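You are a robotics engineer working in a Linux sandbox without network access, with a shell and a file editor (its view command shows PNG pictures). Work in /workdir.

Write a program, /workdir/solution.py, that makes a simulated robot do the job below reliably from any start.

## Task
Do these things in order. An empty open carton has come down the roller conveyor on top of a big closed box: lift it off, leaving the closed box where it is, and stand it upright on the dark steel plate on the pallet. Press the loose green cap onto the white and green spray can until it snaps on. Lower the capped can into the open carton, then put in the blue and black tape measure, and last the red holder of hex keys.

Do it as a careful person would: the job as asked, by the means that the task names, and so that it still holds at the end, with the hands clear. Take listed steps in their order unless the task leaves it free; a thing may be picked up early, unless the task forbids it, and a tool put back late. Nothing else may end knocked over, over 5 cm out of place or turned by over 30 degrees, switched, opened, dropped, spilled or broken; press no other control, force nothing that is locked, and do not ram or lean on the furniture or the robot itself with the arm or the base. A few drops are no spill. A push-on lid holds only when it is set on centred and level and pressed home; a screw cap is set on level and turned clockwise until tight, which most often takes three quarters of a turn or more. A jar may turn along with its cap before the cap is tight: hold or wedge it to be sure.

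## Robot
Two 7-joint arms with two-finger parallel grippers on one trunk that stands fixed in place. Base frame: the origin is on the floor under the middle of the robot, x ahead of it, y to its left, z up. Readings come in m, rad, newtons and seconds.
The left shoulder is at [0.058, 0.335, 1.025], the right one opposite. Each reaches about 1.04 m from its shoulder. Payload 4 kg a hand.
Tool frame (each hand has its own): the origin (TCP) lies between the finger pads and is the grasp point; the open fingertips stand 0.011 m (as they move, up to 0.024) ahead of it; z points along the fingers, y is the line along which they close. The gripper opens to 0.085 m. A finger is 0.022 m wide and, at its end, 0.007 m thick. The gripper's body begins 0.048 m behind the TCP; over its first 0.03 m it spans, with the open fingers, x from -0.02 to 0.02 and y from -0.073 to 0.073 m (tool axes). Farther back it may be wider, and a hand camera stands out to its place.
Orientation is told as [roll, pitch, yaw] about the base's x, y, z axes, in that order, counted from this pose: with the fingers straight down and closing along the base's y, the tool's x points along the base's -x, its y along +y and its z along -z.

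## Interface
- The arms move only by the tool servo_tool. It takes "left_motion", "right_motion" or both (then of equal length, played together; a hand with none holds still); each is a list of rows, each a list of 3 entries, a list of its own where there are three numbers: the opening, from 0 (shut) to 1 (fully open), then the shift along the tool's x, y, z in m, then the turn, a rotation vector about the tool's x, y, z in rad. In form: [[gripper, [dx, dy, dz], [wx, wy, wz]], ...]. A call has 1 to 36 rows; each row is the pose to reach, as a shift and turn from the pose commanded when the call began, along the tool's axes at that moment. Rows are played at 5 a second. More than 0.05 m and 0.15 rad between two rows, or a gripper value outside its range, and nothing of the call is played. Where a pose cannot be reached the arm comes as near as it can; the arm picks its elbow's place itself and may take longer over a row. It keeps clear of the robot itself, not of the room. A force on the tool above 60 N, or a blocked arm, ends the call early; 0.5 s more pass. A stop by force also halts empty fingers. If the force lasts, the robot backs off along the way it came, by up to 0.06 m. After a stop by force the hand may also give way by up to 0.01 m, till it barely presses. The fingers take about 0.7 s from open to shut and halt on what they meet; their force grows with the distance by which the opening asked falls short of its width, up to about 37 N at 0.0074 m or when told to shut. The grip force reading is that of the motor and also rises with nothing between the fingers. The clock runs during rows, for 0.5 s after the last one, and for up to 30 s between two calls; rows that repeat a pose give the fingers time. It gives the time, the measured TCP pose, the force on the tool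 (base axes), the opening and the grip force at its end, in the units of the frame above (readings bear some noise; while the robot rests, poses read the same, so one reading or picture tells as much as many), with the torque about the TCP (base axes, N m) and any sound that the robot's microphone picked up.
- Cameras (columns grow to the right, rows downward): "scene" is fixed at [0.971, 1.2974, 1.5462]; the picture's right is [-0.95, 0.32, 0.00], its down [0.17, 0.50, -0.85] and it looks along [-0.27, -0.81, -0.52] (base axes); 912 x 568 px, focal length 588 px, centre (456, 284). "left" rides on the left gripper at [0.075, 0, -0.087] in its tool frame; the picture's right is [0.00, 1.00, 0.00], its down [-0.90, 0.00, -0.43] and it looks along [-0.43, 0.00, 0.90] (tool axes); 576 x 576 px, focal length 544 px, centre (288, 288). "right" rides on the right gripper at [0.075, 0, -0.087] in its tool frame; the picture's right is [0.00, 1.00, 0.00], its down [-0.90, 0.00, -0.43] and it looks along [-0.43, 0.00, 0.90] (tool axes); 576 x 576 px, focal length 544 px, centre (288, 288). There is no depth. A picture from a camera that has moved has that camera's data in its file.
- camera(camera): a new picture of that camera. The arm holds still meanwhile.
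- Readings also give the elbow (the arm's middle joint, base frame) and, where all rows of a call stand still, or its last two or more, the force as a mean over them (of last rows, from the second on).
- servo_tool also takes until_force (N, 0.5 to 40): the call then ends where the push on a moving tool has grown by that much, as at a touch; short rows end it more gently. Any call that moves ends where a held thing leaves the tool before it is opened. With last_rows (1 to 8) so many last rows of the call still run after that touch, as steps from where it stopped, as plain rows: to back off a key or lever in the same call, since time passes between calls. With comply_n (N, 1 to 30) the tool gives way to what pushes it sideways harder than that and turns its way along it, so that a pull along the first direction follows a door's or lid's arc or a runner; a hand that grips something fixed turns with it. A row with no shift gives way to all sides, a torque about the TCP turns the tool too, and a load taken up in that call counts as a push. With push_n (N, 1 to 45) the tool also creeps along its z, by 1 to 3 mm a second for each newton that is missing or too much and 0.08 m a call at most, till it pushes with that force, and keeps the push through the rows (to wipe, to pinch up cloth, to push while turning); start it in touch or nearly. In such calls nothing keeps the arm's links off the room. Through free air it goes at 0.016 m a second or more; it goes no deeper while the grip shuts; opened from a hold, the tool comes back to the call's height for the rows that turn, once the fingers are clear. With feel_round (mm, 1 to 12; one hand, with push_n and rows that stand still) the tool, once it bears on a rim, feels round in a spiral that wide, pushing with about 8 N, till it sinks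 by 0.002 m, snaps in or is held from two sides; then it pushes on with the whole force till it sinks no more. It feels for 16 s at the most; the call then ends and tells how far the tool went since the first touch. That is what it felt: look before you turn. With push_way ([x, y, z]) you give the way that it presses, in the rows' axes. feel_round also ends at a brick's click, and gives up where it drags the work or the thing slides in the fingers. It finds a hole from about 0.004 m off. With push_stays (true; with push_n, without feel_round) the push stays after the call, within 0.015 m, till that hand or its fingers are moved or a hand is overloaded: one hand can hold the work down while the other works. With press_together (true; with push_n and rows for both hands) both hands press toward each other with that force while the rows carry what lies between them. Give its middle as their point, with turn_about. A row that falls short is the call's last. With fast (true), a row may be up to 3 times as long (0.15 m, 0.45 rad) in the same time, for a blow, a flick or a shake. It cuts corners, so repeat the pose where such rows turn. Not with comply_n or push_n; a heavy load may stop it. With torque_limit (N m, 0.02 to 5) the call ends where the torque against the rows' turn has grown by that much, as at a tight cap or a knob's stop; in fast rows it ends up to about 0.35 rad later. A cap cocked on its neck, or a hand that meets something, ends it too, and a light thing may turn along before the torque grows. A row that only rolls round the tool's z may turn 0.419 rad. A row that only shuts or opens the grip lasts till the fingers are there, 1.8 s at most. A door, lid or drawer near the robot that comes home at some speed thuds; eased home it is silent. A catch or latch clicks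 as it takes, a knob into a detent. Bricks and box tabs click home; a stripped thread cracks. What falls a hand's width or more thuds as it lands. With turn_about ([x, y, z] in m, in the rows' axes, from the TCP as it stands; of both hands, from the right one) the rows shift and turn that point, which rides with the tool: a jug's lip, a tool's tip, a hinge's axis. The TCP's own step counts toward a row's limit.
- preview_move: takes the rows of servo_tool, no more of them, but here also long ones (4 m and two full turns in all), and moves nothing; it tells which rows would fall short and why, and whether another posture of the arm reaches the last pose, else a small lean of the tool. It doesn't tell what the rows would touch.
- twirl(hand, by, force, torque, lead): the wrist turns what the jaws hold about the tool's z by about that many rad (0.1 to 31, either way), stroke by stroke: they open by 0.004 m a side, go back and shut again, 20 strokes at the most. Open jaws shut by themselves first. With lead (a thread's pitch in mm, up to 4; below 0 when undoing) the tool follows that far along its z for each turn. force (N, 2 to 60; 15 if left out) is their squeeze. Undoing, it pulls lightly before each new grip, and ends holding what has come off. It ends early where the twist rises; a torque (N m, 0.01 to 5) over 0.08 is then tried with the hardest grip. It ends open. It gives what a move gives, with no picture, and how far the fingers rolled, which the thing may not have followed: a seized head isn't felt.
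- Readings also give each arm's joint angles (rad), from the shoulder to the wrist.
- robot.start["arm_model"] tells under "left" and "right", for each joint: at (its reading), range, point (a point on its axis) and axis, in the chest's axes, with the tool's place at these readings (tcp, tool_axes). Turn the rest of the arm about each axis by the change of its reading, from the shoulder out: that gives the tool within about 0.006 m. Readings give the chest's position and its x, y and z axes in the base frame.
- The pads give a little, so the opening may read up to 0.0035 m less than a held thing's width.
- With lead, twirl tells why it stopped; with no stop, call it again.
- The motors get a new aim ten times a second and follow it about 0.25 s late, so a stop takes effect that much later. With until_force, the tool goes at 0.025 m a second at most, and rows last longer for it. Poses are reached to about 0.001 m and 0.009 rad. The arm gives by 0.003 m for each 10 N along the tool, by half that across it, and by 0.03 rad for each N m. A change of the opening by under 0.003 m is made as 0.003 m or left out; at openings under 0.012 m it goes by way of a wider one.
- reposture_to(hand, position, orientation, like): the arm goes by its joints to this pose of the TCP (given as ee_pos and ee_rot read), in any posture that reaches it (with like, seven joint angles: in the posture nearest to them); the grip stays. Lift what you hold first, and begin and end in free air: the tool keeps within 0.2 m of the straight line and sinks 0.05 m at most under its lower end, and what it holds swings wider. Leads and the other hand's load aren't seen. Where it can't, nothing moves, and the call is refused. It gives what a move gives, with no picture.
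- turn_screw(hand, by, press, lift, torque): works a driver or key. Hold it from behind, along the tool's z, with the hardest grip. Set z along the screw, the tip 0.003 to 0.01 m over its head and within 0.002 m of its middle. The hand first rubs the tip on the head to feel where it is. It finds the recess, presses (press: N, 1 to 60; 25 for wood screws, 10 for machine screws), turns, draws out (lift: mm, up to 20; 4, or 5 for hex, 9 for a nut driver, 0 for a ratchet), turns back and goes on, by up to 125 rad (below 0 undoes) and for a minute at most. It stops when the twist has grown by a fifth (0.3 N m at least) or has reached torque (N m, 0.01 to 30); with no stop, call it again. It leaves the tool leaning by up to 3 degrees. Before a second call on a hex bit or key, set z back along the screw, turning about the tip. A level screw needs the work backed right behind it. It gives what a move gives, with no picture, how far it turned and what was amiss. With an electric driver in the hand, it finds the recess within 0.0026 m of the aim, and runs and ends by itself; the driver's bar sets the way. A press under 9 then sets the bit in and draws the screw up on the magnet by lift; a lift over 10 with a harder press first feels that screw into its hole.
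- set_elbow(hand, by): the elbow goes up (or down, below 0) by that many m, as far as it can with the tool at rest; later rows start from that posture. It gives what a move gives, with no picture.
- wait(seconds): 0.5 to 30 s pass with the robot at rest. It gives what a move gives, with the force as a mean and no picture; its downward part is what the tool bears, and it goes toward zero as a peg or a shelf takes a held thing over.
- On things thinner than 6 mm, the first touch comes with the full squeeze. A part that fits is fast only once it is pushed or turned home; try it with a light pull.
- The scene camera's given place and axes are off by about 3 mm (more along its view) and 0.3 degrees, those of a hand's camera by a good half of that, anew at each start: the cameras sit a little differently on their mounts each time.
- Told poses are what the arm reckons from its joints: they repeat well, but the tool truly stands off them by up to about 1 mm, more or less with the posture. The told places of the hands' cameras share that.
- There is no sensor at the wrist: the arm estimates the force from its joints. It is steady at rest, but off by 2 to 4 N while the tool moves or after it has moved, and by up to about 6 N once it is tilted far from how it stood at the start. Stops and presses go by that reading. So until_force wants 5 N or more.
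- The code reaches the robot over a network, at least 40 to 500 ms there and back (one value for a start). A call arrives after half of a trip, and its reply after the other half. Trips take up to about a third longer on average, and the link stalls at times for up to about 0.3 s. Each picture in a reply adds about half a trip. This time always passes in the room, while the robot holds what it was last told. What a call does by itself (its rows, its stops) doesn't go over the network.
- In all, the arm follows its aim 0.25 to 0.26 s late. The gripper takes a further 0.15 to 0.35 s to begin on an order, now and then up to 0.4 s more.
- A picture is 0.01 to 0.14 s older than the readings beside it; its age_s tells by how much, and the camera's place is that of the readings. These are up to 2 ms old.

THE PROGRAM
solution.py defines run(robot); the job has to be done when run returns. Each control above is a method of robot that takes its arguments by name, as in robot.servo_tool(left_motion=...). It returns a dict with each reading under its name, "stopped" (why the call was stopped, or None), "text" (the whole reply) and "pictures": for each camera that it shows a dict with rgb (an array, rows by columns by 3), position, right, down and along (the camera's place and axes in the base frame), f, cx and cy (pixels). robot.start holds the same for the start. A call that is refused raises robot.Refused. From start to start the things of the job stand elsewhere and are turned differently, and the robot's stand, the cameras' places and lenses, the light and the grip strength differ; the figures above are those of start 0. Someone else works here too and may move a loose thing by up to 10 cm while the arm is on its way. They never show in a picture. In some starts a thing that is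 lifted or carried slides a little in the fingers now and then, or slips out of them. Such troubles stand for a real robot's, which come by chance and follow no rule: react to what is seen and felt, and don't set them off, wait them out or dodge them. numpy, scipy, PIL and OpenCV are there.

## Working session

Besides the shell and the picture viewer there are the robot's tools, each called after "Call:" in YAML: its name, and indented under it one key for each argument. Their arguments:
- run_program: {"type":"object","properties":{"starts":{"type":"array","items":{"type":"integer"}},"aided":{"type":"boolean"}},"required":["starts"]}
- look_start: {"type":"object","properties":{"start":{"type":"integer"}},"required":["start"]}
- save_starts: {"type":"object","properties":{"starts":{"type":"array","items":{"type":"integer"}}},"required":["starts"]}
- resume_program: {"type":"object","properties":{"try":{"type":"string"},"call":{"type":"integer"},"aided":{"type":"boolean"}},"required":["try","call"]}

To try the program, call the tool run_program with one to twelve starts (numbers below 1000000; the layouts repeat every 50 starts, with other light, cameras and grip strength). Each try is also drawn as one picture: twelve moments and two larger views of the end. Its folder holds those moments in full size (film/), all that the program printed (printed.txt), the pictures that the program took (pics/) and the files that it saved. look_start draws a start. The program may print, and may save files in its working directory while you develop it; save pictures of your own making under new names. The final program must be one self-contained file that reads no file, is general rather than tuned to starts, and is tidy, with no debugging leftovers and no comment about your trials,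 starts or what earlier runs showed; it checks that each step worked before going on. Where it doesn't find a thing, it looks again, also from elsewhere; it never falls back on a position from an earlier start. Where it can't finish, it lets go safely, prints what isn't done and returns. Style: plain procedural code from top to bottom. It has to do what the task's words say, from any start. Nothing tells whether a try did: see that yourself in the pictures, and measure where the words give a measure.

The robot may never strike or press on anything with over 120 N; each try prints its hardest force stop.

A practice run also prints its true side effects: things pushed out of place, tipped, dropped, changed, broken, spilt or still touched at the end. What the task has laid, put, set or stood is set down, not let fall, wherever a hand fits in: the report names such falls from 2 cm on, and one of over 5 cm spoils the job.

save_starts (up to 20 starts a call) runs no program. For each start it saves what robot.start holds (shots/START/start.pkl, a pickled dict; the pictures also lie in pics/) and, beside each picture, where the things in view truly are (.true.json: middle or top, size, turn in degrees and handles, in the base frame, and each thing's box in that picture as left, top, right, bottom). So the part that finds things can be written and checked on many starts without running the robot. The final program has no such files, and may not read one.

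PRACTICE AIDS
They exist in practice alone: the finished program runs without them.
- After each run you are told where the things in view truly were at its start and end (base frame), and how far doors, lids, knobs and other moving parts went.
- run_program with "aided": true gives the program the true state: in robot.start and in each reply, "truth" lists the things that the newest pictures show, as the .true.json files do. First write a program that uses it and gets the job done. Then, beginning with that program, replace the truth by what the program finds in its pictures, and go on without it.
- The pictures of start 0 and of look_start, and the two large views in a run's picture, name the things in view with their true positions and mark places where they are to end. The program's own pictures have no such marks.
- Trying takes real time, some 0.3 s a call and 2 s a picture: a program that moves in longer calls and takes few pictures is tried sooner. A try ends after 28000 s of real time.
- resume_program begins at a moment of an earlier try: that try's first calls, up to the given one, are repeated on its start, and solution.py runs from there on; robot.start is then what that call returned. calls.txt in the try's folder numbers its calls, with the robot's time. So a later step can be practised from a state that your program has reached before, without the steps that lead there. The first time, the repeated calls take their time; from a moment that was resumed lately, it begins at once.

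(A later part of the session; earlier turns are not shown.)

```bash
cd /workdir && cat src/d_job.py src/z_dev.py
```

```text
# ---------------------------------------------------------------- keeping track of things

def look(hand):
    picture = state["robot"].camera(camera=hand)["pictures"][hand]
    return study(picture, state["cast"][hand], fingers_from=4 * state["reading"][hand + "_grip_width"] - 0.03)


def look_over(hand, target, distance):
    """Looks down at the target from that distance, past anything that the hand holds."""
    swing(hand, overlook(hand, target, distance))
    return beyond_load(look(hand)) if held[hand] else look(hand)


def in_range(points):
    return apart(points, np.zeros(2)) < 1.4


def on_plate(points):
    """Which points lie on the seen part of the plate or close to it."""
    centre, margins = state["steel"]
    cells = np.argwhere(margins > 0)[:, ::-1] - MAP_HALF
    corners = cv2.convexHull(np.vstack([cells, [0, 0]]).astype(np.int32))[:, 0] * MAP_CELL + centre[:2]
    ways = flat(np.linspace(0, 2 * np.pi, 36))[:, :2].T
    return (points[:, :2] @ ways < (corners @ ways).max(0) + 0.1).all(1)


def notice(views, *names):
    """Looks in the views for a thing on the plate, in any of the named states; stores and gives the one that fits."""
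    sightings = [(name, *detect(view, name, [state["plate"]], on_plate)) for name in names for view in views]
    name, pose, fit = max(sightings, key=lambda sighting: sighting[2] / GOOD_FIT[sighting[0]])
    if fit < GOOD_FIT[name]:
        return None
    for other in names:
        things.pop(other, None)
    things[name] = pose
    return name


def refit(views, name, pose, least, rise=0.0):
    """The thing's pose, refined close to the given one even where much of it is out of sight; None if it isn't there."""
    length, width, _ = SIZES[name]
    spread = np.array([0.004, 0.004, rise, 0.03 * (length > width)])
    poses, _ = polish(views, name, np.tile(pose, (3, 1)), spread, 0.002, least, 6)
    poses, fits = polish(views, name, poses, spread / 3, 0.001, least)
    return poses[fits.argmax()] if fits.max() >= 0.75 * GOOD_FIT[name] else None


def find(*names):
    """Looks for a thing on the plate, where it last was and then all round, and gives the state that it is in."""
    targets = [things[name][:3] for name in names if name in things]
    targets += [around("right", degrees, radius, state["plate"]) for degrees, radius in NEAR_LOOKS + SURVEY_LOOKS + FAR_LOOKS]
    for target in targets:
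        aside = 0.1 * flat(bearing("right", target)) if held["right"] else 0
        name = notice([look_over("right", target + 0.05 * UP - aside, 0.5)], *names)
        if name:
            return name
    raise Mishap(f"The {names[0]} is nowhere to be seen.")


def survey():
    """Finds the plate's height, its bare part, the things on it and a place for the carton."""
    views, pose, fit = [], None, 0.0
    for degrees, radius in SURVEY_LOOKS + NEAR_LOOKS + FAR_LOOKS:
        views.append(look_over("right", around("right", degrees, radius, PLATE_HEIGHTS.mean()), 0.63))
        pose, fit = max((pose, fit), detect(views[-1], "cap", PLATE_HEIGHTS, in_range), key=lambda sighting: sighting[1])
        if fit >= GOOD_FIT["cap"] and len(views) >= len(SURVEY_LOOKS):
            break
    else:
        raise Mishap("The cap is nowhere to be seen.")
    things["cap"], state["plate"] = pose, pose[2]
    state["steel"] = pose[:3].copy(), bare_steel(views, pose[:3])
    for name in ("key holder", "tape", "can"):
        if not notice(views, name):
            find(name)
    state["stand"] = carton_stand()


def set_plate_height(height):
    state["plate"] = height
    for pose in things.values():
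        pose[2] = height


# ---------------------------------------------------------------- the carton

def drawn_back(hand, pose, distance):
    point, axes = pose
    return within_reach(hand, point - distance * axes[:, 2], axes), axes


def rest_pose(hand, degrees):
    return around(hand, degrees, 0.46, 1.2), tool_axes(np.radians(degrees), 0.1)


def park(hand):
    """Opens the hand, draws it off a carton wall that it may be on and takes it to its own side."""
    rest = rest_pose(hand, 45 if hand == "left" else -45)
    grip(hand, 0.06)
    if tool_pose(hand)[0][2] < 1.15:
        move(hand, drawn_back(hand, tool_pose(hand), 0.1), speed=0.6)
    if not is_at(hand, rest):
        swing(hand, rest)


def find_carton():
    """Finds the carton in two views from different places."""
    top = CARTON_HEIGHTS.mean() + CARTON[2]
    looks = [(hand, around(hand, degrees, radius, top)) for hand, spots in (("left", CARTON_LOOKS), ("right", SURVEY_LOOKS))
             for degrees, radius in spots]
    if "carton" in things:
        looks.insert(0, ("left" if things["carton"][1] > 0.1 else "right", things["carton"][:3] * LEVEL + top * UP))
    for hand, target in looks:
        views, poses = [], []
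        for distance in (0.58, 0.48, 0.55):
            views.append(look_over(hand, target, distance))
            pose, fit = detect(views[-1], "carton", CARTON_HEIGHTS, in_range)
            if fit < GOOD_FIT["carton"]:
                break
            poses.append(pose)
            target = pose[:3] + CARTON[2] * UP
            if len(views) > 1:
                trials, _ = polish(views[-2:], "carton", np.repeat(poses, 6, 0), [0.006, 0.006, 0.025, 0.03], 0.003, rounds=8)
                trials, fits = polish(views[-2:], "carton", trials, [0.002, 0.002, 0.005, 0.01], 0.001)
                fits *= trials[:, 2] > CARTON_HEIGHTS[0] - 0.015
                if fits.max() >= GOOD_FIT["carton"]:
                    things["carton"] = trials[fits.argmax()]
                    return
    raise Mishap("The carton is not to be seen standing upright.")


def close_on_wall(hand, carton, tilt, rise):
    """Looks at the wall from close by, slides the open fingers down over it and shuts them."""
    move(hand, drawn_back(hand, wall_hold(hand, carton, tilt), 0.13))
    carton = refit([look(hand)], "carton", carton, 0.12, rise)
    if carton is None:
        raise Mishap("The carton is no longer where it was.")
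    point, axes = wall_hold(hand, carton, tilt)
    move(hand, drawn_back(hand, (point, axes), 0.065), speed=0.6)
    stopped = slide(hand, point - tool_pose(hand)[0], until_force=8)
    if (stopped and np.linalg.norm(point - tool_pose(hand)[0]) > 0.012) or not 0.004 < grip(hand, 0) < 0.03:
        park(hand)
        raise Mishap(f"The {hand} hand missed the carton's wall.")
    held[hand] = "carton"
    state["wall tilt"] = tilt


def lift_carton():
    """Lifts the carton: off the closed box with the left hand, or with the right hand where it has come down on the plate."""
    find_carton()
    hand, tilts = ("left", np.radians([30, 34, 38, 42])) if things["carton"][2] > state["plate"] + 0.04 else ("right", [RIGHT_WALL_TILT])
    park("left" if hand == "right" else "right")
    options = []
    for carton in (things["carton"], things["carton"] + [0, 0, 0, np.pi]):
        for tilt in tilts:
            point, axes = wall_hold(hand, carton, tilt)
            options.append((min(ease(hand, point, axes), 0.4) - 0.1 * tilt - 3 * apart(point, SHOULDER[hand]), carton, tilt))
    _, carton, tilt = max(options, key=lambda option: option[0])
    swing(hand, drawn_back(hand, wall_hold(hand, carton, tilt), 0.2))
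    close_on_wall(hand, carton, tilt, 0.0)
    point, axes = tool_pose(hand)
    clear = point + 0.03 * UP + 0.01 * flat(carton[3] - np.pi / 2)
    raised = clear + 0.18 * UP + 0.02 * flat(carton[3] - np.pi / 2) - np.outer(np.arange(0, 0.3, 0.02), flat(bearing(hand, point)))
    raised = raised[np.argmax(np.minimum(ease(hand, raised, np.tile(axes, (len(raised), 1, 1))), 0.2))]
    state["way back"][hand] = [(raised, axes), (clear, axes)]
    move(hand, (clear, axes), speed=0.3)
    move(hand, (raised, axes), speed=0.6)


def hand_over():
    """The left hand brings the carton before the chest, where the right hand takes it by a long wall."""
    tilt = state["wall tilt"]
    carton = np.append(HANDOVER + (state["plate"] + CARRY_HEIGHT) * UP, 0.0)
    meeting = wall_hold("left", carton, tilt)
    if not is_at("left", meeting):
        way = (around("left", -10, 0.4, tool_pose("left")[0][2]), tool_axes(np.radians(-70), tilt))
        state["way back"]["left"].insert(0, way)
        move("left", way, meeting, speed=0.7)
    grip("right", 0.07)
    close_on_wall("right", carton, RIGHT_WALL_TILT, 0.003)


def move_carton():
    """Takes the carton off the closed box and stands it on the plate."""
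    if not any(held.values()):
        park("left")
        park("right")
        lift_carton()
    if not held["right"]:
        hand_over()
    point, axes = wall_hold("right", state["stand"], RIGHT_WALL_TILT)
    state["way back"]["right"] = [(point + CARRY_HEIGHT * UP, axes), (point + 0.05 * UP, axes)]
    park("left")
    move("right", *state["way back"]["right"], speed=0.7)
    if not lower("right", point[2]):
        move("right", state["way back"]["right"][0], speed=0.6)
        raise Mishap("The carton did not come to rest on the plate.")
    things["carton"] = state["stand"].copy()
    grip("right", 0.06)
    move("right", drawn_back("right", tool_pose("right"), 0.1), speed=0.6)
    check_carton()


def check_carton():
    """Makes sure that the carton stands upright on the plate, and gives the view of it."""
    rise()
    for distance in (0.45, 0.55):
        view = look_over("right", things["carton"][:3] + CARTON[2] * UP, distance)
        if notice([view], "carton"):
            return view
    raise Mishap("The carton does not stand upright on the plate.")


# ---------------------------------------------------------------- the things on the plate

def rise():
    """Takes the right hand straight up until it and its load are over everything on the plate; an empty hand opens."""
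    point, axes = tool_pose("right")
    height = state["plate"] + CARTON[2] + 0.035 + (hold_height(held["right"], 0) if held["right"] else 0.035)
    if point[2] < height - 0.006:
        move("right", (within_reach("right", point * LEVEL + height * UP, axes), axes), speed=0.7)
    if not held["right"]:
        grip("right", FULL_OPENING)


def come_close(name, turn, tilt):
    """Brings the open hand before a thing, making sure from high up and from close by that it is still there."""
    planned = things[name].copy()
    for close in (False, True):
        axes, _, ready, above = way_in(name, things[name] + [0, 0, 0, turn], tilt, False)
        move("right", (ready if close else above, axes))
        pose = refit([look("right")], name, things[name], 0.6, rise=0.002 * (close and name == "cap"))
        if pose is None or apart(pose, planned) > 0.02:
            raise Mishap(f"The {name} is no longer where it was.")
        things[name] = pose


def take(name, turn, tilt):
    """Picks a thing up and lifts it over everything on the plate."""
    length, width, _ = SIZES[name]
    skew = abs(np.sin(turn)) * (length > width)
    grip("right", FULL_OPENING if skew > 0.1 else approach_opening(name))
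    come_close(name, turn, tilt)
    if name == "cap":
        set_plate_height(things[name][2])
    axes, goal, ready, _ = way_in(name, things[name] + [0, 0, 0, turn], tilt, False)
    move("right", (ready, axes))
    stopped = slide("right", goal - tool_pose("right")[0], until_force=8)
    if stopped and np.linalg.norm(goal - tool_pose("right")[0]) > 0.008:
        raise Mishap(f"The fingers met something on their way to the {name}.")
    closed_on = grip("right", CAP_GRIP if name == "cap" else 0)
    if not -0.011 < closed_on - width < 0.012 + 0.03 * skew or name == "capped can" and not state["cap on"]:
        grip("right", approach_opening(name))
        raise Mishap(f"The fingers did not close well on the {name}.")
    held["right"], state["tilt"] = name, tilt
    axes, goal, _, above = way_in(name, things[name] + [0, 0, 0, turn], tilt, True)
    state["way back"]["right"] = [(above, axes), (goal + 0.045 * UP, axes)]
    move("right", (goal + 0.045 * UP, axes), speed=0.4)
    move("right", (above, axes), speed=0.7)


def set_down(name, places):
    """Lowers the held thing onto the best of the places until it rests there, and lets go."""
    pose, worth = best_place(name, places, state["tilt"])
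    if worth <= 0:
        raise Mishap(f"There is no room for the {name}.")
    axes, goal, ready, above = way_in(name, pose, state["tilt"], True)
    move("right", (above, axes), (ready, axes), speed=0.7)
    if in_carton(pose):
        refit([beyond_load(look("right"))], "carton", things["carton"], 0.12)
    if not lower("right", goal[2]):
        raise Mishap(f"The {name} did not come to rest where it should.")
    grip("right", state["reading"]["right_grip_width"] + 0.014)
    things[name] = pose
    move("right", (ready, axes), (above, axes), speed=0.6)
    grip("right", FULL_OPENING)


def seat_cap():
    """Sets the cap on the can, aiming by a view that shows them both."""
    if not held["right"]:
        seats = ways_to_hold("cap", things["can"] + [0, 0, CAP_SEAT, 0]), 0.0
        turn, tilt, worth = best_hold("cap", seats, TILTS, ignore=["can"])
        if worth <= 0:
            raise Mishap("There is no way to bring the cap to the can.")
        take("cap", turn, tilt)
    tilt = state["tilt"]
    seats = ways_to_hold("cap", things["can"] + [0, 0, CAP_SEAT, 0]), 0.0
    axes = tool_axes(best_place("cap", seats, tilt, ["can"])[0][3], tilt)
    lookout = things["can"][:3] + SIZES["can"][2] * UP - axes @ [0.042 - 0.01 * tilt, 0, 0.11 + 0.06 * tilt]
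    move("right", (within_reach("right", lookout, axes), axes), speed=0.8)
    view = look("right")
    cap = refit([view], "cap", np.append(tool_pose("right")[0] - hold_height("cap", tilt) * UP, 0), 0.25, rise=0.002)
    if cap is None:
        put_back("right")
        raise Mishap("The cap does not sit right in the fingers.")
    can = refit([beyond_load(view)], "can", things["can"], 0.6)
    if can is None:
        raise Mishap("The can is no longer where it was.")
    home = tool_pose("right")[0] + can[:3] + CAP_SEAT * UP - cap[:3]
    move("right", (home + 0.05 * UP, axes), speed=0.6)
    if slide("right", home + 0.018 * UP - tool_pose("right")[0], until_force=7):
        raise Mishap("The cap met the can too early.")
    slide("right", home - 0.003 * UP - tool_pose("right")[0], step=0.002, until_force=6)
    grip("right", FULL_OPENING)
    del things["cap"], things["can"]
    things["capped can"] = can
    rise()


def press_cap():
    """Presses on the middle of the seated cap with the fingertips until it snaps."""
    turn, tilt, worth = best_hold("capped can", (ways_to_hold("capped can", things["capped can"]), 0.0), TILTS)
    if worth <= 0:
        raise Mishap("The cap on the can is out of reach.")
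    come_close("capped can", turn, tilt)
    grip("right", 0.03)
    axes = tool_pose("right")[1]
    fingertip = axes @ [-0.011 * (tilt > 0), 0, 0.024]
    top = things["capped can"][:3] + SIZES["capped can"][2] * UP
    move("right", (top - fingertip + 0.018 * UP, axes), speed=0.5)
    for force in (16, 24, 34):
        touched = slide("right", -0.054 * UP, step=0.0015, until_force=force)
        if not touched or state["cap on"]:
            break
    top_height = (tool_pose("right")[0] + fingertip)[2]
    if not touched or not state["cap on"] or abs(top_height - top[2]) > 0.012:
        raise Mishap("The cap did not snap on.")
    set_plate_height(top_height - SIZES["capped can"][2])


def cap_can():
    """Sets the cap on the can and presses it home, unless it is on already."""
    if state["cap on"]:
        return
    rise()
    if state["doubt"] and find("can", "capped can") == "can" and not held["right"]:
        find("cap")
    if "can" in things:
        seat_cap()
    press_cap()


def choose_hold(name):
    """Jaw turn and tool tilt for taking a thing, and whether it first has to be brought nearer."""
    turn, tilt, worth = best_hold(name, carton_places(name), TILTS)
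    fetch = worth <= 0 or worth < 0.25 and apart(things[name], SHOULDER["right"]) > 0.68
    if fetch:
        turn, tilt, worth = best_hold(name, near_places(name), FAR_TILTS, SKEWS)
    if worth <= 0:
        raise Mishap(f"The {name} is out of reach.")
    return turn, tilt, fetch


def pack(*names):
    """Puts a thing, in whichever of the named states it is, into the carton; a far one is first brought nearer."""
    cap_can()
    rise()
    name = held["right"] or (find(*names) if state["doubt"] else names[0])
    for _ in range(3):
        if not held["right"]:
            if in_carton(things[name]):
                return
            turn, tilt, state["fetching"] = choose_hold(name)
            take(name, turn, tilt)
        if state["fetching"]:
            set_down(name, near_places(name))
            name = find(*names)
        else:
            set_down(name, carton_places(name))
            name = notice([check_carton()], *names) or find(*names)
    if not in_carton(things[name]):
        raise Mishap(f"The {name} is not in the carton.")


# ---------------------------------------------------------------- the job

def put_back(hand):
    """Sets what the hand holds down where it came from, or else on what lies under it."""
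    try:
        move(hand, *state["way back"][hand], speed=0.6)
    except Mishap as mishap:
        print(mishap)
    if held[hand] and slide(hand, -0.3 * UP, step=0.003, until_force=6):
        grip(hand, min(state["reading"][hand + "_grip_width"] + 0.04, FULL_OPENING))


def clear_hands():
    """Lets go of everything safely and takes both hands out of the way."""
    for hand in SHOULDER:
        if held[hand]:
            if hand == "right":
                rise()
            put_back(hand)
        if not held[hand]:
            if hand == "right" and "plate" in state:
                rise()
            park(hand)


def free_arms():
    """Turns both wrists away from their stops, with the left hand out of the right one's way."""
    move("left", rest_pose("left", 25))
    move("right", rest_pose("right", 10))


def attempt(step, *arguments):
    """Does a step, taking it up again after each mishap; tells whether it was done."""
    for number in range(ATTEMPTS):
        state["doubt"] = number > 0
        try:
            step(*arguments)
            return True
        except (Mishap, state["robot"].Refused) as mishap:
            print(mishap)
    return False


def run(robot):
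    state.clear()
    things.clear()
    held.update(left=None, right=None)
    state.update({"robot": robot, "reading": robot.start, "cap on": False, "way back": {},
                  "opening": {hand: FULL_OPENING for hand in SHOULDER},
                  "cast": {hand: colour_cast(robot.start["pictures"][hand]) for hand in SHOULDER}})
    steps = [("freeing the arms", free_arms), ("looking over the plate", survey), ("moving the carton", move_carton),
             ("capping the can", cap_can), ("packing the can", pack, "capped can", "lying can"),
             ("packing the tape measure", pack, "tape", "lying tape"), ("packing the hex keys", pack, "key holder")]
    for number, (_, step, *arguments) in enumerate(steps):
        if not attempt(step, *arguments):
            attempt(clear_hands)
            print("Not done:", ", ".join(entry[0] for entry in steps[number:]))
            return
    print("All done.")


# ---- development logging
import pickle as _pk, traceback as _tb
_NM={'cap':'lid','can':'chain lube can','capped can':'chain lube can','tape':'tape measure','key holder':'hex key set','lying can':'chain lube can','lying tape':'tape measure','carton':'open cardboard box'}
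_T={}; _PICS=[]
def _log(*a):
    open('log.txt','a').write('%6.1f '%state['reading'].get('time',0)+' '.join(str(np.round(x,3)) if isinstance(x,(np.ndarray,float,np.floating)) else str(x) for x in a)+'\n')
def _err(name,pose):
    t=_T.get(_NM[name])
    if pose is None or t is None: return ''
    z=t['foot_top_z'][0]; return 'err %s yaw %.0f tilt %s'%(np.round((pose[:3]-[*t['centre'][:2],z])*1000,1),np.degrees(wrap(2*(pose[3]-np.radians(t['yaw']))))/2*(SIZES[name][0]>SIZES[name][1]),t.get('tilt'))
class _Robot:
    def __init__(s,r): s.r=r; s.start=r.start; s.Refused=r.Refused; s.n=0
    def __getattr__(s,k):
        def f(**kw):
            try: r=getattr(s.r,k)(**kw)
            except s.r.Refused as e: _log('REFUSED',k,e); raise
            s.n+=1
            if k=='camera':
                _T.clear(); _T.update({t['name']:t for t in r.get('truth',[])}); p=r['pictures'][kw['camera']]
                _PICS.append((s.n,kw['camera'],dict({a:b for a,b in p.items() if a!='rgb'},cast=state['cast'][kw['camera']]),cv2.imencode('.png',p['rgb'])[1],r.get('truth'),state['reading'][kw['camera']+'_grip_width']))
                _log('#%d'%s.n,'PIC',kw['camera'])
            else:
                h=kw.get('hand') or ('left' if 'left_motion' in kw else 'right'); state['reading']=r
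                _log('#%d'%s.n,k[:5],h[0],len(kw.get(h+'_motion',[])),np.array(r[h+'_ee_pos']),'w%.4f/%.0f'%(r[h+'_grip_width'],r[h+'_finger_force']),'F',np.round(r[h+'_contact_force']),'q',np.round(r[h+'_joint angles'],1),r.get('heard') or '',r['stopped'] or '')
            return r
        return f
_detect,_polish,_refit,_run,_best_hold,_best_place,_attempt=detect,polish,refit,run,best_hold,best_place,attempt
def detect(view,name,heights,allowed):
    pose,fit=_detect(view,name,heights,allowed)
    if pose is not None: _log('   detect',name,'%.2f'%fit,pose,_err(name,pose))
    return pose,fit
def polish(*a,**k):
    r=_polish(*a,**k); state['_last']=(r[0][r[1].argmax()],r[1].max()); return r
def refit(views,name,*a,**k):
    r=_refit(views,name,*a,**k); pose,fit=state['_last']; _log('   refit',name,'%.2f'%fit,pose,_err(name,pose)); return r
def best_hold(name,*a,**k):
    r=_best_hold(name,*a,**k); _log('   hold',name,'turn %.0f tilt %.0f worth %.2f'%(np.degrees(r[0]),np.degrees(r[1]),r[2])); return r
def attempt(step,*a):
    _log('STEP',step.__name__,*a); return _attempt(step,*a)
_Mishap=Mishap
_sph=set_plate_height
def set_plate_height(h): _log('   plate err %.1f'%((h-.728)*1000)); _sph(h)
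class Mishap(_Mishap):
    def __init__(s,m): super().__init__(m); _log('MISHAP',m)
def run(robot):
    try: _run(_Robot(robot))
    except Exception: print(_tb.format_exc()[-600:]); _log(_tb.format_exc())
    _pk.dump(_PICS,open('pics.pkl','wb'))
```

Call:
run_program:
  starts: [3,44,34,32,5,11]
  aided: true

```text
start 3: the program ran to its end; ended at 273 s after 130 calls; force stops 0; side effects: none; picture: runs/024_start3/film.png
truly, at the start (base frame, m): open cardboard box middle [0.887, 0.443, 0.93], turned -135.0 degrees; steel plate top [0.594, -0.947, 0.728], turned -135.0 degrees; chain lube can middle [0.518, -0.609, 0.809], turned 93.0 degrees; tape measure middle [0.798, -0.507, 0.761], turned -172.0 degrees; hex key set middle [0.696, -0.624, 0.742], turned 148.0 degrees; cardboard box middle [0.89, 0.442, 0.695], turned -135.0 degrees
truly, at the end (base frame, m): open cardboard box middle [0.29, -0.826, 0.818], turned 99.0 degrees; steel plate top [0.594, -0.947, 0.728], turned -135.0 degrees; chain lube can middle [0.318, -0.742, 0.815], turned 88.0 degrees; tape measure middle [0.302, -0.833, 0.767], turned -170.0 degrees; hex key set middle [0.23, -0.766, 0.748], turned 144.0 degrees; cardboard box middle [0.89, 0.442, 0.695], turned -135.0 degrees; lid middle [0.318, -0.742, 0.887], turned -170.0 degrees
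All done.

start 44: the program ran to its end; ended at 321 s after 144 calls; force stops 0; side effects: none; picture: runs/024_start44/film.png
truly, at the start (base frame, m): open cardboard box middle [0.922, 0.478, 0.93], turned -135.0 degrees; chain lube can middle [0.639, -0.525, 0.809], turned -118.0 degrees; tape measure middle [0.793, -0.47, 0.761], turned 129.0 degrees; hex key set middle [0.706, -0.348, 0.742], turned 64.0 degrees; cardboard box middle [0.926, 0.477, 0.695], turned -135.0 degrees
truly, at the end (base frame, m): open cardboard box middle [0.306, -0.817, 0.818], turned 90.0 degrees; steel plate top [0.63, -0.912, 0.728], turned -135.0 degrees; chain lube can middle [0.348, -0.74, 0.815], turned -148.0 degrees; tape measure middle [0.3, -0.821, 0.767], turned 179.0 degrees; hex key set middle [0.343, -0.902, 0.748], turned -45.0 degrees; cardboard box middle [0.926, 0.477, 0.695], turned -135.0 degrees; lid middle [0.348, -0.74, 0.887], turned 167.0 degrees
The capped can slipped out of the right hand.
All done.

start 34: the program ran to its end; ended at 252 s after 130 calls; force stops 0; side effects: none; picture: runs/024_start34/film.png
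truly, at the start (base frame, m): open cardboard box middle [0.364, 0.74, 0.93], turned -90.0 degrees; steel plate top [1.14, -0.45, 0.728], turned -90.0 degrees; chain lube can middle [0.86, -0.14, 0.809], turned 101.0 degrees; tape measure middle [0.81, -0.231, 0.761], turned 158.0 degrees; hex key set middle [0.958, -0.015, 0.742], turned -99.0 degrees; cardboard box middle [0.367, 0.742, 0.695], turned -90.0 degrees
truly, at the end (base frame, m): open cardboard box middle [0.756, -0.518, 0.818], turned 89.0 degrees; steel plate top [1.14, -0.45, 0.728], turned -90.0 degrees; hex key set middle [0.968, -0.01, 0.742], turned -94.0 degrees; cardboard box middle [0.367, 0.742, 0.695], turned -90.0 degrees
The fingers met something on their way to the key holder.
The key holder is out of reach.
The key holder is out of reach.
The key holder is out of reach.
The key holder is out of reach.
The key holder is out of reach.
Not done: packing the hex keys

start 32: the program ran to its end; ended at 423 s after 183 calls; force stops 0; side effects: lube/cap is still touched; picture: runs/024_start32/film.png
truly, at the start (base frame, m): open cardboard box middle [0.314, 0.89, 0.93], turned -90.0 degrees; steel plate top [1.09, -0.3, 0.728], turned -90.0 degrees; chain lube can middle [0.636, -0.194, 0.809], turned -93.0 degrees; tape measure middle [0.919, 0.093, 0.761], turned -149.0 degrees; hex key set middle [0.808, 0.136, 0.742], turned 69.0 degrees; cardboard box middle [0.317, 0.892, 0.695], turned -90.0 degrees
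truly, at the end (base frame, m): open cardboard box middle [0.692, -0.524, 0.818], turned 89.0 degrees; steel plate top [1.09, -0.3, 0.728], turned -90.0 degrees; chain lube can middle [0.636, -0.194, 0.809], turned -93.0 degrees; tape measure middle [0.919, 0.093, 0.761], turned -149.0 degrees; hex key set middle [0.808, 0.136, 0.742], turned 69.0 degrees; cardboard box middle [0.317, 0.892, 0.695], turned -90.0 degrees; lid middle [0.383, -0.66, 1.191], turned 79.0 degrees
The cap slipped out of the right hand.
The cap slipped out of the right hand.
The cap did not snap on.
The cap is nowhere to be seen.
The cap is nowhere to be seen.
The cap is nowhere to be seen.
Not done: capping the can, packing the can, packing the tape measure, packing the hex keys

start 5: the program ran to its end; ended at 312 s after 132 calls; force stops 0; side effects: none; picture: runs/024_start5/film.png
truly, at the start (base frame, m): open cardboard box middle [0.887, 0.443, 0.93], turned -135.0 degrees; steel plate top [0.594, -0.947, 0.728], turned -135.0 degrees; chain lube can middle [0.305, -0.561, 0.809], turned 46.0 degrees; tape measure middle [0.519, -0.437, 0.761], turned -92.0 degrees; hex key set middle [0.422, -0.589, 0.742], turned 57.0 degrees; cardboard box middle [0.89, 0.442, 0.695], turned -135.0 degrees
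truly, at the end (base frame, m): open cardboard box middle [0.313, -0.877, 0.818], turned 69.0 degrees; steel plate top [0.594, -0.947, 0.728], turned -135.0 degrees; chain lube can middle [0.296, -0.787, 0.815], turned 25.0 degrees; tape measure middle [0.332, -0.874, 0.767], turned -111.0 degrees; hex key set middle [0.26, -0.926, 0.748], turned 159.0 degrees; cardboard box middle [0.89, 0.442, 0.695], turned -135.0 degrees; lid middle [0.296, -0.787, 0.887], turned 159.0 degrees
All done.

start 11: the program ran to its end; ended at 345 s after 172 calls; force stops 0; side effects: none; picture: runs/024_start11/film.png
truly, at the start (base frame, m): open cardboard box middle [0.922, 0.478, 0.93], turned -135.0 degrees; steel plate top [0.63, -0.912, 0.728], turned -135.0 degrees; chain lube can middle [0.559, -0.435, 0.809], turned 125.0 degrees; tape measure middle [0.746, -0.459, 0.761], turned 98.0 degrees; hex key set middle [0.601, -0.568, 0.742], turned 140.0 degrees; cardboard box middle [0.926, 0.477, 0.695], turned -135.0 degrees
truly, at the end (base frame, m): open cardboard box middle [0.288, -0.824, 0.818], turned 99.0 degrees; steel plate top [0.63, -0.912, 0.728], turned -135.0 degrees; chain lube can middle [0.317, -0.737, 0.815], turned 104.0 degrees; tape measure middle [0.276, -0.822, 0.767], turned -171.0 degrees; hex key set middle [0.343, -0.899, 0.748], turned 144.0 degrees; cardboard box middle [0.926, 0.477, 0.695], turned -135.0 degrees; lid middle [0.317, -0.737, 0.887], turned 178.0 degrees
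The carton slipped out of the right hand.
The tape slipped out of the right hand.
The tape slipped out of the right hand.
All done.
```

```bash
cd /workdir && cat sl.sh ml.sh; ./sl.sh 024_start32 100 430 170
```

```text
#!/bin/sh
# short log: sl.sh run from to
sed -e 's/  */ /g' -e 's/\[ /[/g' -e 's/ \]/]/g' -e 's/ q \[[^]]*\]//' -e 's/(the readings.*//' -e 's/; the commanded.*//' -e 's/stopped in row/row/' runs/$1/log.txt | grep -v PIC | awk -v a=${2:-0} -v b=${3:-9999} '$1>=a && $1<=b' | cut -c1-${4:-125}
#!/bin/sh
# lines before the first N mishaps
echo "== $1"; sed -e 's/  */ /g' -e 's/\[ /[/g' -e 's/ \]/]/g' -e 's/(the readings.*//' -e 's/; the commanded.*//' -e 's/stopped in row/row/' runs/$1/log.txt | grep -v PIC | grep -m ${3:-1} -B ${2:-4} MISHAP | cut -c1-150
 101.7 #42 servo r 1 [0.572 -0.527 0.894] w0.0600/0 F [0. 2. 0.] 
 103.3 #43 servo r 4 [0.571 -0.493 0.988] w0.0600/0 F [1. 1. 2.] 
 104.8 #44 servo r 1 [0.572 -0.493 0.988] w0.0848/0 F [1. 1. 2.] 
 110.2 #45 repos r 0 [0.638 -0.512 1.24] w0.0848/0 F [2. -0. 0.] 
 110.2 detect carton 0.38 [0.685 -0.528 0.723 1.559] err [-7.3 -4.4 -4.8] yaw 0 tilt 0
 110.2 STEP cap_can
 110.2 hold cap turn 45 tilt 8 worth 1.00
 115.6 #47 servo r 17 [0.579 0.112 0.972] w0.0848/0 F [1. -2. 0.] 
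 115.6 refit cap 0.71 [0.588 0.118 0.723 0.] err [-1.5 -1.6 -4.8] yaw -0 tilt 0
 118.1 #49 servo r 4 [0.58 0.11 0.826] w0.0848/0 F [-2. -0. 0.] 
 118.1 refit cap 0.72 [0.589 0.119 0.724 0.] err [-0.6 -1.1 -3.5] yaw -0 tilt 0
 118.1 plate err -3.5
 119.9 #51 servo r 1 [0.583 0.112 0.828] w0.0848/0 F [-1. -0. 0.] 
 123.9 #52 servo r 16 [0.589 0.119 0.754] w0.0848/0 F [0. -0. 2.] 
 125.8 #53 servo r 1 [0.589 0.119 0.754] w0.0636/5 F [0. 0. 1.] 
 127.6 #54 servo r 3 [0.59 0.119 0.799] w0.0628/0 F [-1. -0. 1.] row 3 (right hand): the held thing left the tool
 127.6 MISHAP The cap slipped out of the right hand.
 129.8 #55 servo r 6 [0.589 0.119 0.975] w0.0624/0 F [-1. 0. 1.] 
 131.2 #56 servo r 1 [0.589 0.118 0.975] w0.0852/0 F [-1. 1. 0.] 
 133.8 #57 repos r 0 [0.617 -0.2 1.165] w0.0852/0 F [1. -0. 0.] 
 133.8 detect can 0.48 [0.634 -0.194 0.724 0.] err [-1.8 -0.2 -3.5] yaw -0 tilt 0
 137.4 #59 repos r 0 [0.546 0.082 1.161] w0.0852/0 F [-0. -1. 0.] 
 137.4 detect cap 0.65 [0.597 0.119 0.724 0.] err [-1.9 -0.7 -3.5] yaw 0 tilt 0
 137.4 hold cap turn 45 tilt 8 worth 1.00
 140.4 #61 servo r 5 [0.59 0.112 0.975] w0.0852/0 F [-0. 0. 1.] 
 140.4 refit cap 0.72 [0.598 0.119 0.724 0.] err [-1. -0.8 -3.5] yaw 0 tilt 0
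 142.9 #63 servo r 4 [0.591 0.112 0.827] w0.0852/0 F [0. 0. 0.] 
 142.9 refit cap 0.72 [0.598 0.119 0.724 0.] err [-0.9 -0.7 -3.5] yaw 0 tilt 0
 142.9 plate err -3.5
 144.7 #65 servo r 1 [0.591 0.112 0.828] w0.0852/0 F [0. 1. 1.] 
 148.4 #66 servo r 15 [0.597 0.119 0.753] w0.0852/0 F [1. 1. 1.] 
 150.1 #67 servo r 1 [0.598 0.12 0.754] w0.0636/2 F [-1. 0. 0.] 
 152.4 #68 servo r 3 [0.598 0.119 0.799] w0.0632/4 F [1. 1. 2.] 
 154.3 #69 servo r 6 [0.597 0.12 0.969] w0.0632/4 F [0. 0. 1.] 
 156.7 #70 servo r 10 [0.585 -0.101 0.988] w0.0612/0 F [-0. 1. 0.] thud row 7 (right hand): the held thing left the tool
 156.7 MISHAP The cap slipped out of the right hand.
 158.1 #71 servo r 1 [0.585 -0.101 0.988] w0.0852/0 F [-0. 0. 1.] 
 160.4 #72 repos r 0 [0.618 -0.198 1.165] w0.0852/0 F [-1. -1. -1.] 
 160.4 detect can 0.48 [0.634 -0.194 0.724 0.] err [-1.7 -0.2 -3.5] yaw -0 tilt 0
 160.4 detect capped can 0.14 [0.581 -0.049 0.724 0.] err [-54.8 145.3 -3.5] yaw -0 tilt 0
 164.4 #74 repos r 0 [0.57 -0.109 1.164] w0.0852/0 F [-1. 2. 2.] 
 164.4 detect cap 0.58 [0.568 0.006 0.724 0.] err [-1. 0.1 -3.5] yaw 0 tilt 180
 164.4 hold cap turn 30 tilt 0 worth 1.00
 167.6 #76 servo r 6 [0.567 0.008 0.975] w0.0852/0 F [0. 1. 1.] 
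 167.6 refit cap 0.61 [0.566 0.004 0.724 0.] err [-2.5 -2.4 -3.5] yaw 0 tilt 180
 170.5 #78 servo r 4 [0.567 0.004 0.828] w0.0852/0 F [1. 2. 1.] 
 170.5 refit cap 0.68 [0.567 0.005 0.729 0.] err [-1.8 -0.9 0.5] yaw 0 tilt 180
 170.5 plate err 0.5
 172.1 #80 servo r 1 [0.567 0.006 0.833] w0.0852/0 F [1. 0. 2.] 
 176.2 #81 servo r 16 [0.568 0.005 0.757] w0.0852/0 F [1. 1. 2.] 
 177.7 #82 servo r 1 [0.568 0.005 0.757] w0.0636/3 F [1. 1. 2.] 
 179.2 #83 servo r 3 [0.566 0.005 0.803] w0.0636/3 F [-1. -0. 0.] 
 181.1 #84 servo r 6 [0.567 0.006 0.972] w0.0636/3 F [1. 1. 1.] 
 183.3 #85 servo r 7 [0.595 -0.205 1.001] w0.0636/3 F [0. 2. 1.] 
 183.3 refit cap 0.72 [0.594 -0.206 0.971 0.] err [-3. -0.6 -0.3] yaw 0 tilt 180
 183.3 refit can 0.56 [0.634 -0.194 0.729 0.] err [-1.6 -0.4 0.5] yaw -0 tilt 0
 185.7 #87 servo r 3 [0.636 -0.194 0.938] w0.0636/4 F [0. 0. 1.] 
 187.8 #88 servo r 7 [0.635 -0.194 0.908] w0.0636/4 F [0. -1. 4.] 
 189.6 #89 servo r 12 [0.635 -0.194 0.906] w0.0636/4 F [1. -0. 3.] row 5 (right hand): the force on the tool changed by as much as was asked
 191.2 #90 servo r 1 [0.635 -0.194 0.906] w0.0852/0 F [0. -0. 2.] 
 192.7 #91 servo r 3 [0.635 -0.194 0.979] w0.0852/0 F [-0. 0. -0.] 
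 192.7 hold capped can turn 15 tilt 0 worth 1.00
 193.8 #92 servo r 1 [0.634 -0.194 0.978] w0.0852/0 F [1. 1. -0.] 
 193.8 refit capped can 0.34 [0.635 -0.194 0.729 0.] err [-1.2 -0. 0.5] yaw -0 tilt 0
 195.7 #94 servo r 1 [0.635 -0.194 0.959] w0.0852/0 F [1. 0. 0.] 
 195.7 refit capped can 0.37 [0.635 -0.195 0.729 0.] err [-1.4 -0.5 0.5] yaw -0 tilt 0
 198.1 #96 servo r 1 [0.635 -0.194 0.959] w0.0296/0 F [0. 0. 0.] 
 199.1 #97 servo r 1 [0.635 -0.194 0.946] w0.0296/0 F [0. -0. 4.] 
 205.4 #98 servo r 36 [0.635 -0.194 0.92] w0.0288/0 F [-1. 1. 3.] row 27 (right hand): the force on the tool changed by as much as was asked
 208.9 #99 servo r 36 [0.636 -0.194 0.92] w0.0288/0 F [1. 1. 2.] row 14 (right hand): the force on the tool changed by as much as was asked
 213.3 #100 servo r 36 [0.638 -0.193 0.92] w0.0288/0 F [-1. 2. 5.] row 18 (right hand): the force on the tool changed by as much as was asked
 213.3 MISHAP The cap did not snap on.
 214.4 #101 servo r 2 [0.638 -0.193 0.977] w0.0288/0 F [2. 2. 0.] 
 220.3 #102 servo r 1 [0.639 -0.193 0.977] w0.0292/0 F [1. 2. 0.] 
 223.5 #103 repos r 0 [0.618 -0.199 1.168] w0.0292/0 F [-0. 0. -1.] 
 223.5 detect can 0.05 [0.825 -0.244 0.729 0.] err [189. -49.6 0.5] yaw -0 tilt 0
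 223.5 detect capped can 0.19 [0.631 -0.184 0.729 0.] err [-4.9 10.4 0.5] yaw -0 tilt 0
 230.0 #105 repos r 0 [0.406 -0.628 1.155] w0.0292/0 F [1. 0. -0.] 
 230.0 detect can 0.13 [0.433 -0.574 0.729 0.] err [-203.3 -379.6 0.5] yaw -0 tilt 0
 230.0 detect capped can 0.00 [0.4 -0.551 0.729 0.] err [-236.2 -356.6 0.5] yaw -0 tilt 0
 234.8 #107 repos r 0 [0.543 -0.335 1.16] w0.0292/0 F [-1. -1. 0.] 
 234.8 detect can 0.49 [0.633 -0.194 0.729 0.] err [-2.6 -0.3 0.5] yaw -0 tilt 0
 234.8 detect capped can 0.18 [0.485 -0.371 0.729 0.] err [-150.9 -176.7 0.5] yaw -0 tilt 0
 240.4 #109 repos r 0 [0.407 -0.627 1.155] w0.0292/0 F [0. 0. 1.] 
 244.4 #111 repos r 0 [0.543 -0.334 1.159] w0.0292/0 F [-1. -1. 0.] 
 244.4 detect cap 0.17 [0.437 -0.29 0.729 0.] err [-106.3 45. -394.5] yaw 0 tilt 173
 251.3 #113 repos r 0 [0.142 -0.812 1.16] w0.0292/0 F [1. 1. 1.] 
 258.2 #115 repos r 0 [0.595 -0.084 1.165] w0.0292/0 F [-0. -2. 1.] 
 258.2 detect cap 0.16 [0.656 -0.135 0.729 0.] err [58.5 -51.5 -387.5] yaw 0 tilt 152
 262.6 #117 repos r 0 [0.649 -0.387 1.165] w0.0292/0 F [-1. -0. 0.] 
 262.6 detect cap 0.17 [0.695 -0.331 0.729 0.] err [43.4 56.5 -386.5] yaw 0 tilt 152
 266.6 #119 repos r 0 [0.536 -0.67 1.168] w0.0292/0 F [-1. 2. 0.] 
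 266.6 detect cap 0.14 [0.479 -0.628 0.729 0.] err [-59.4 43.5 -394.5] yaw -0 tilt 158
 271.3 #121 repos r 0 [0.292 -0.837 1.169] w0.0292/0 F [1. 0. 1.] 
 277.5 #123 repos r 0 [0.775 -0.073 1.144] w0.0292/0 F [-2. -2. 1.] 
 277.5 detect cap 0.17 [0.918 -0.068 0.729 0.] err [137.6 3.8 -362.5] yaw 0 tilt 140
 281.1 #125 repos r 0 [0.818 -0.401 1.144] w0.0292/0 F [0. -1. -1.] 
 281.1 detect cap 0.17 [0.944 -0.354 0.729 0.] err [119.6 47.8 -362.5] yaw 0 tilt 141
 285.2 #127 repos r 0 [0.72 -0.716 1.145] w0.0292/0 F [1. 0. -2.] 
 285.2 detect cap 0.18 [0.854 -0.728 0.729 0.] err [130.2 -8.8 -362.5] yaw -0 tilt 140
 285.2 MISHAP The cap is nowhere to be seen.
 289.7 #129 repos r 0 [0.617 -0.198 1.168] w0.0292/0 F [-2. 0. 0.] 
 289.7 detect can 0.05 [0.82 -0.331 0.729 0.] err [183.8 -137. 0.5] yaw -0 tilt 0
 289.7 detect capped can 0.17 [0.624 -0.177 0.729 0.] err [-12. 17.1 0.5] yaw -0 tilt 0
 295.6 #131 repos r 0 [0.406 -0.628 1.155] w0.0292/0 F [1. 2. 2.] 
 295.6 detect can 0.12 [0.432 -0.573 0.729 0.] err [-203.8 -379.1 0.5] yaw -0 tilt 0
 295.6 detect capped can 0.00 [0.413 -0.543 0.729 0.] err [-222.9 -348.6 0.5] yaw -0 tilt 0
 301.0 #133 repos r 0 [0.543 -0.335 1.159] w0.0292/0 F [1. 1. 1.] 
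 301.0 detect can 0.49 [0.633 -0.194 0.729 0.] err [-2.7 -0.5 0.5] yaw -0 tilt 0
 301.0 detect capped can 0.18 [0.484 -0.371 0.729 0.] err [-151.7 -177.3 0.5] yaw -0 tilt 0
 306.5 #135 repos r 0 [0.406 -0.627 1.155] w0.0292/0 F [-0. 0. 2.] 
 311.2 #137 repos r 0 [0.543 -0.335 1.16] w0.0292/0 F [0. 2. 0.] 
 311.2 detect cap 0.16 [0.409 -0.421 0.729 0.] err [-134.9 -86.3 -394.5] yaw 0 tilt 174
 316.9 #139 repos r 0 [0.143 -0.812 1.16] w0.0292/0 F [1. 1. 2.] 
 323.5 #141 repos r 0 [0.595 -0.084 1.165] w0.0292/0 F [-0. 0. -1.] 
 323.5 detect cap 0.17 [0.561 -0.07 0.729 0.] err [-36.9 13.1 -387.5] yaw 0 tilt 153
 326.7 #143 repos r 0 [0.648 -0.387 1.165] w0.0292/0 F [0. 0. 0.] 
 326.7 detect cap 0.16 [0.697 -0.334 0.729 0.] err [44.7 53.5 -387.5] yaw 0 tilt 153
 330.8 #145 repos r 0 [0.536 -0.67 1.169] w0.0296/0 F [-0. 0. 1.] 
 330.8 detect cap 0.18 [0.47 -0.643 0.729 0.] err [-67.6 27.7 -393.5] yaw -0 tilt 159
 335.3 #147 repos r 0 [0.292 -0.836 1.169] w0.0296/0 F [1. -0. 0.] 
 341.6 #149 repos r 0 [0.776 -0.073 1.144] w0.0296/0 F [-0. -1. -0.] 
 341.6 detect cap 0.17 [0.913 -0.084 0.729 0.] err [132.5 -12.5 -362.5] yaw 0 tilt 141
 345.4 #151 repos r 0 [0.819 -0.401 1.144] w0.0296/0 F [-2. -1. -1.] 
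 345.4 detect cap 0.18 [0.946 -0.356 0.729 0.] err [121.7 45.8 -361.5] yaw 0 tilt 141
 348.5 #153 repos r 0 [0.719 -0.718 1.145] w0.0296/0 F [2. -0. -2.] 
 348.5 detect cap 0.17 [0.852 -0.729 0.729 0.] err [129. -9.8 -362.5] yaw -0 tilt 141
 348.5 MISHAP The cap is nowhere to be seen.
 352.9 #155 repos r 0 [0.617 -0.198 1.168] w0.0296/0 F [2. 1. 0.] 
 352.9 detect can 0.05 [0.828 -0.345 0.729 0.] err [192.2 -150.6 0.5] yaw -0 tilt 0
 352.9 detect capped can 0.17 [0.634 -0.223 0.729 0.] err [-1.9 -28.8 0.5] yaw -0 tilt 0
 359.2 #157 repos r 0 [0.406 -0.627 1.155] w0.0296/0 F [-0. 0. 1.] 
 359.2 detect can 0.12 [0.433 -0.573 0.729 0.] err [-203.2 -379. 0.5] yaw -0 tilt 0
 359.2 detect capped can 0.00 [0.412 -0.546 0.729 0.] err [-223.5 -352.4 0.5] yaw -0 tilt 0
 365.2 #159 repos r 0 [0.543 -0.335 1.16] w0.0296/0 F [-0. -0. 0.] 
 365.2 detect can 0.49 [0.633 -0.195 0.729 0.] err [-2.6 -0.8 0.5] yaw -0 tilt 0
 365.2 detect capped can 0.18 [0.485 -0.371 0.729 0.] err [-151.2 -177.1 0.5] yaw -0 tilt 0
 370.4 #161 repos r 0 [0.407 -0.627 1.155] w0.0296/0 F [0. -0. 2.] 
 374.5 #163 repos r 0 [0.543 -0.335 1.159] w0.0296/0 F [-1. -1. -0.] 
 374.5 detect cap 0.17 [0.442 -0.295 0.729 0.] err [-101.3 39.7 -394.5] yaw 0 tilt 174
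 380.4 #165 repos r 0 [0.142 -0.812 1.16] w0.0296/0 F [-0. -0. 1.] 
 387.3 #167 repos r 0 [0.595 -0.084 1.164] w0.0296/0 F [-0. -0. 2.] 
 387.3 detect cap 0.15 [0.659 -0.114 0.729 0.] err [61.3 -32. -386.5] yaw 0 tilt 153
 390.6 #169 repos r 0 [0.649 -0.387 1.165] w0.0296/0 F [0. 2. 0.] 
 390.6 detect cap 0.16 [0.695 -0.329 0.729 0.] err [43.2 56.9 -386.5] yaw 0 tilt 152
 394.9 #171 repos r 0 [0.536 -0.669 1.169] w0.0296/0 F [1. 0. 1.] 
 394.9 detect cap 0.19 [0.477 -0.636 0.729 0.] err [-61.1 34.7 -393.5] yaw -0 tilt 159
 399.0 #173 repos r 0 [0.292 -0.837 1.169] w0.0296/0 F [2. 0. 1.] 
 404.8 #175 repos r 0 [0.775 -0.073 1.144] w0.0296/0 F [0. -2. 1.] 
 404.8 detect cap 0.18 [0.89 0.008 0.729 0.] err [109.6 80.2 -361.5] yaw 0 tilt 141
 408.3 #177 repos r 0 [0.818 -0.402 1.144] w0.0296/0 F [0. -1. -1.] 
 408.3 detect cap 0.17 [0.948 -0.357 0.729 0.] err [124.2 44.8 -362.5] yaw 0 tilt 141
 411.4 #179 repos r 0 [0.719 -0.718 1.145] w0.0296/0 F [-0. -1. 0.] 
 411.4 detect cap 0.17 [0.728 -0.743 0.729 0.] err [3.6 -23.2 -361.5] yaw -0 tilt 141
 411.4 MISHAP The cap is nowhere to be seen.
 411.4 STEP clear_hands
 418.2 #181 servo r 1 [0.72 -0.717 1.144] w0.0296/0 F [-1. -1. -0.] 
 419.8 #182 servo r 4 [0.662 -0.684 1.218] w0.0296/0 F [1. -2. -2.] 
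 422.9 #183 repos r 0 [0.383 -0.66 1.2] w0.0296/0 F [0. -0. 1.] 
```

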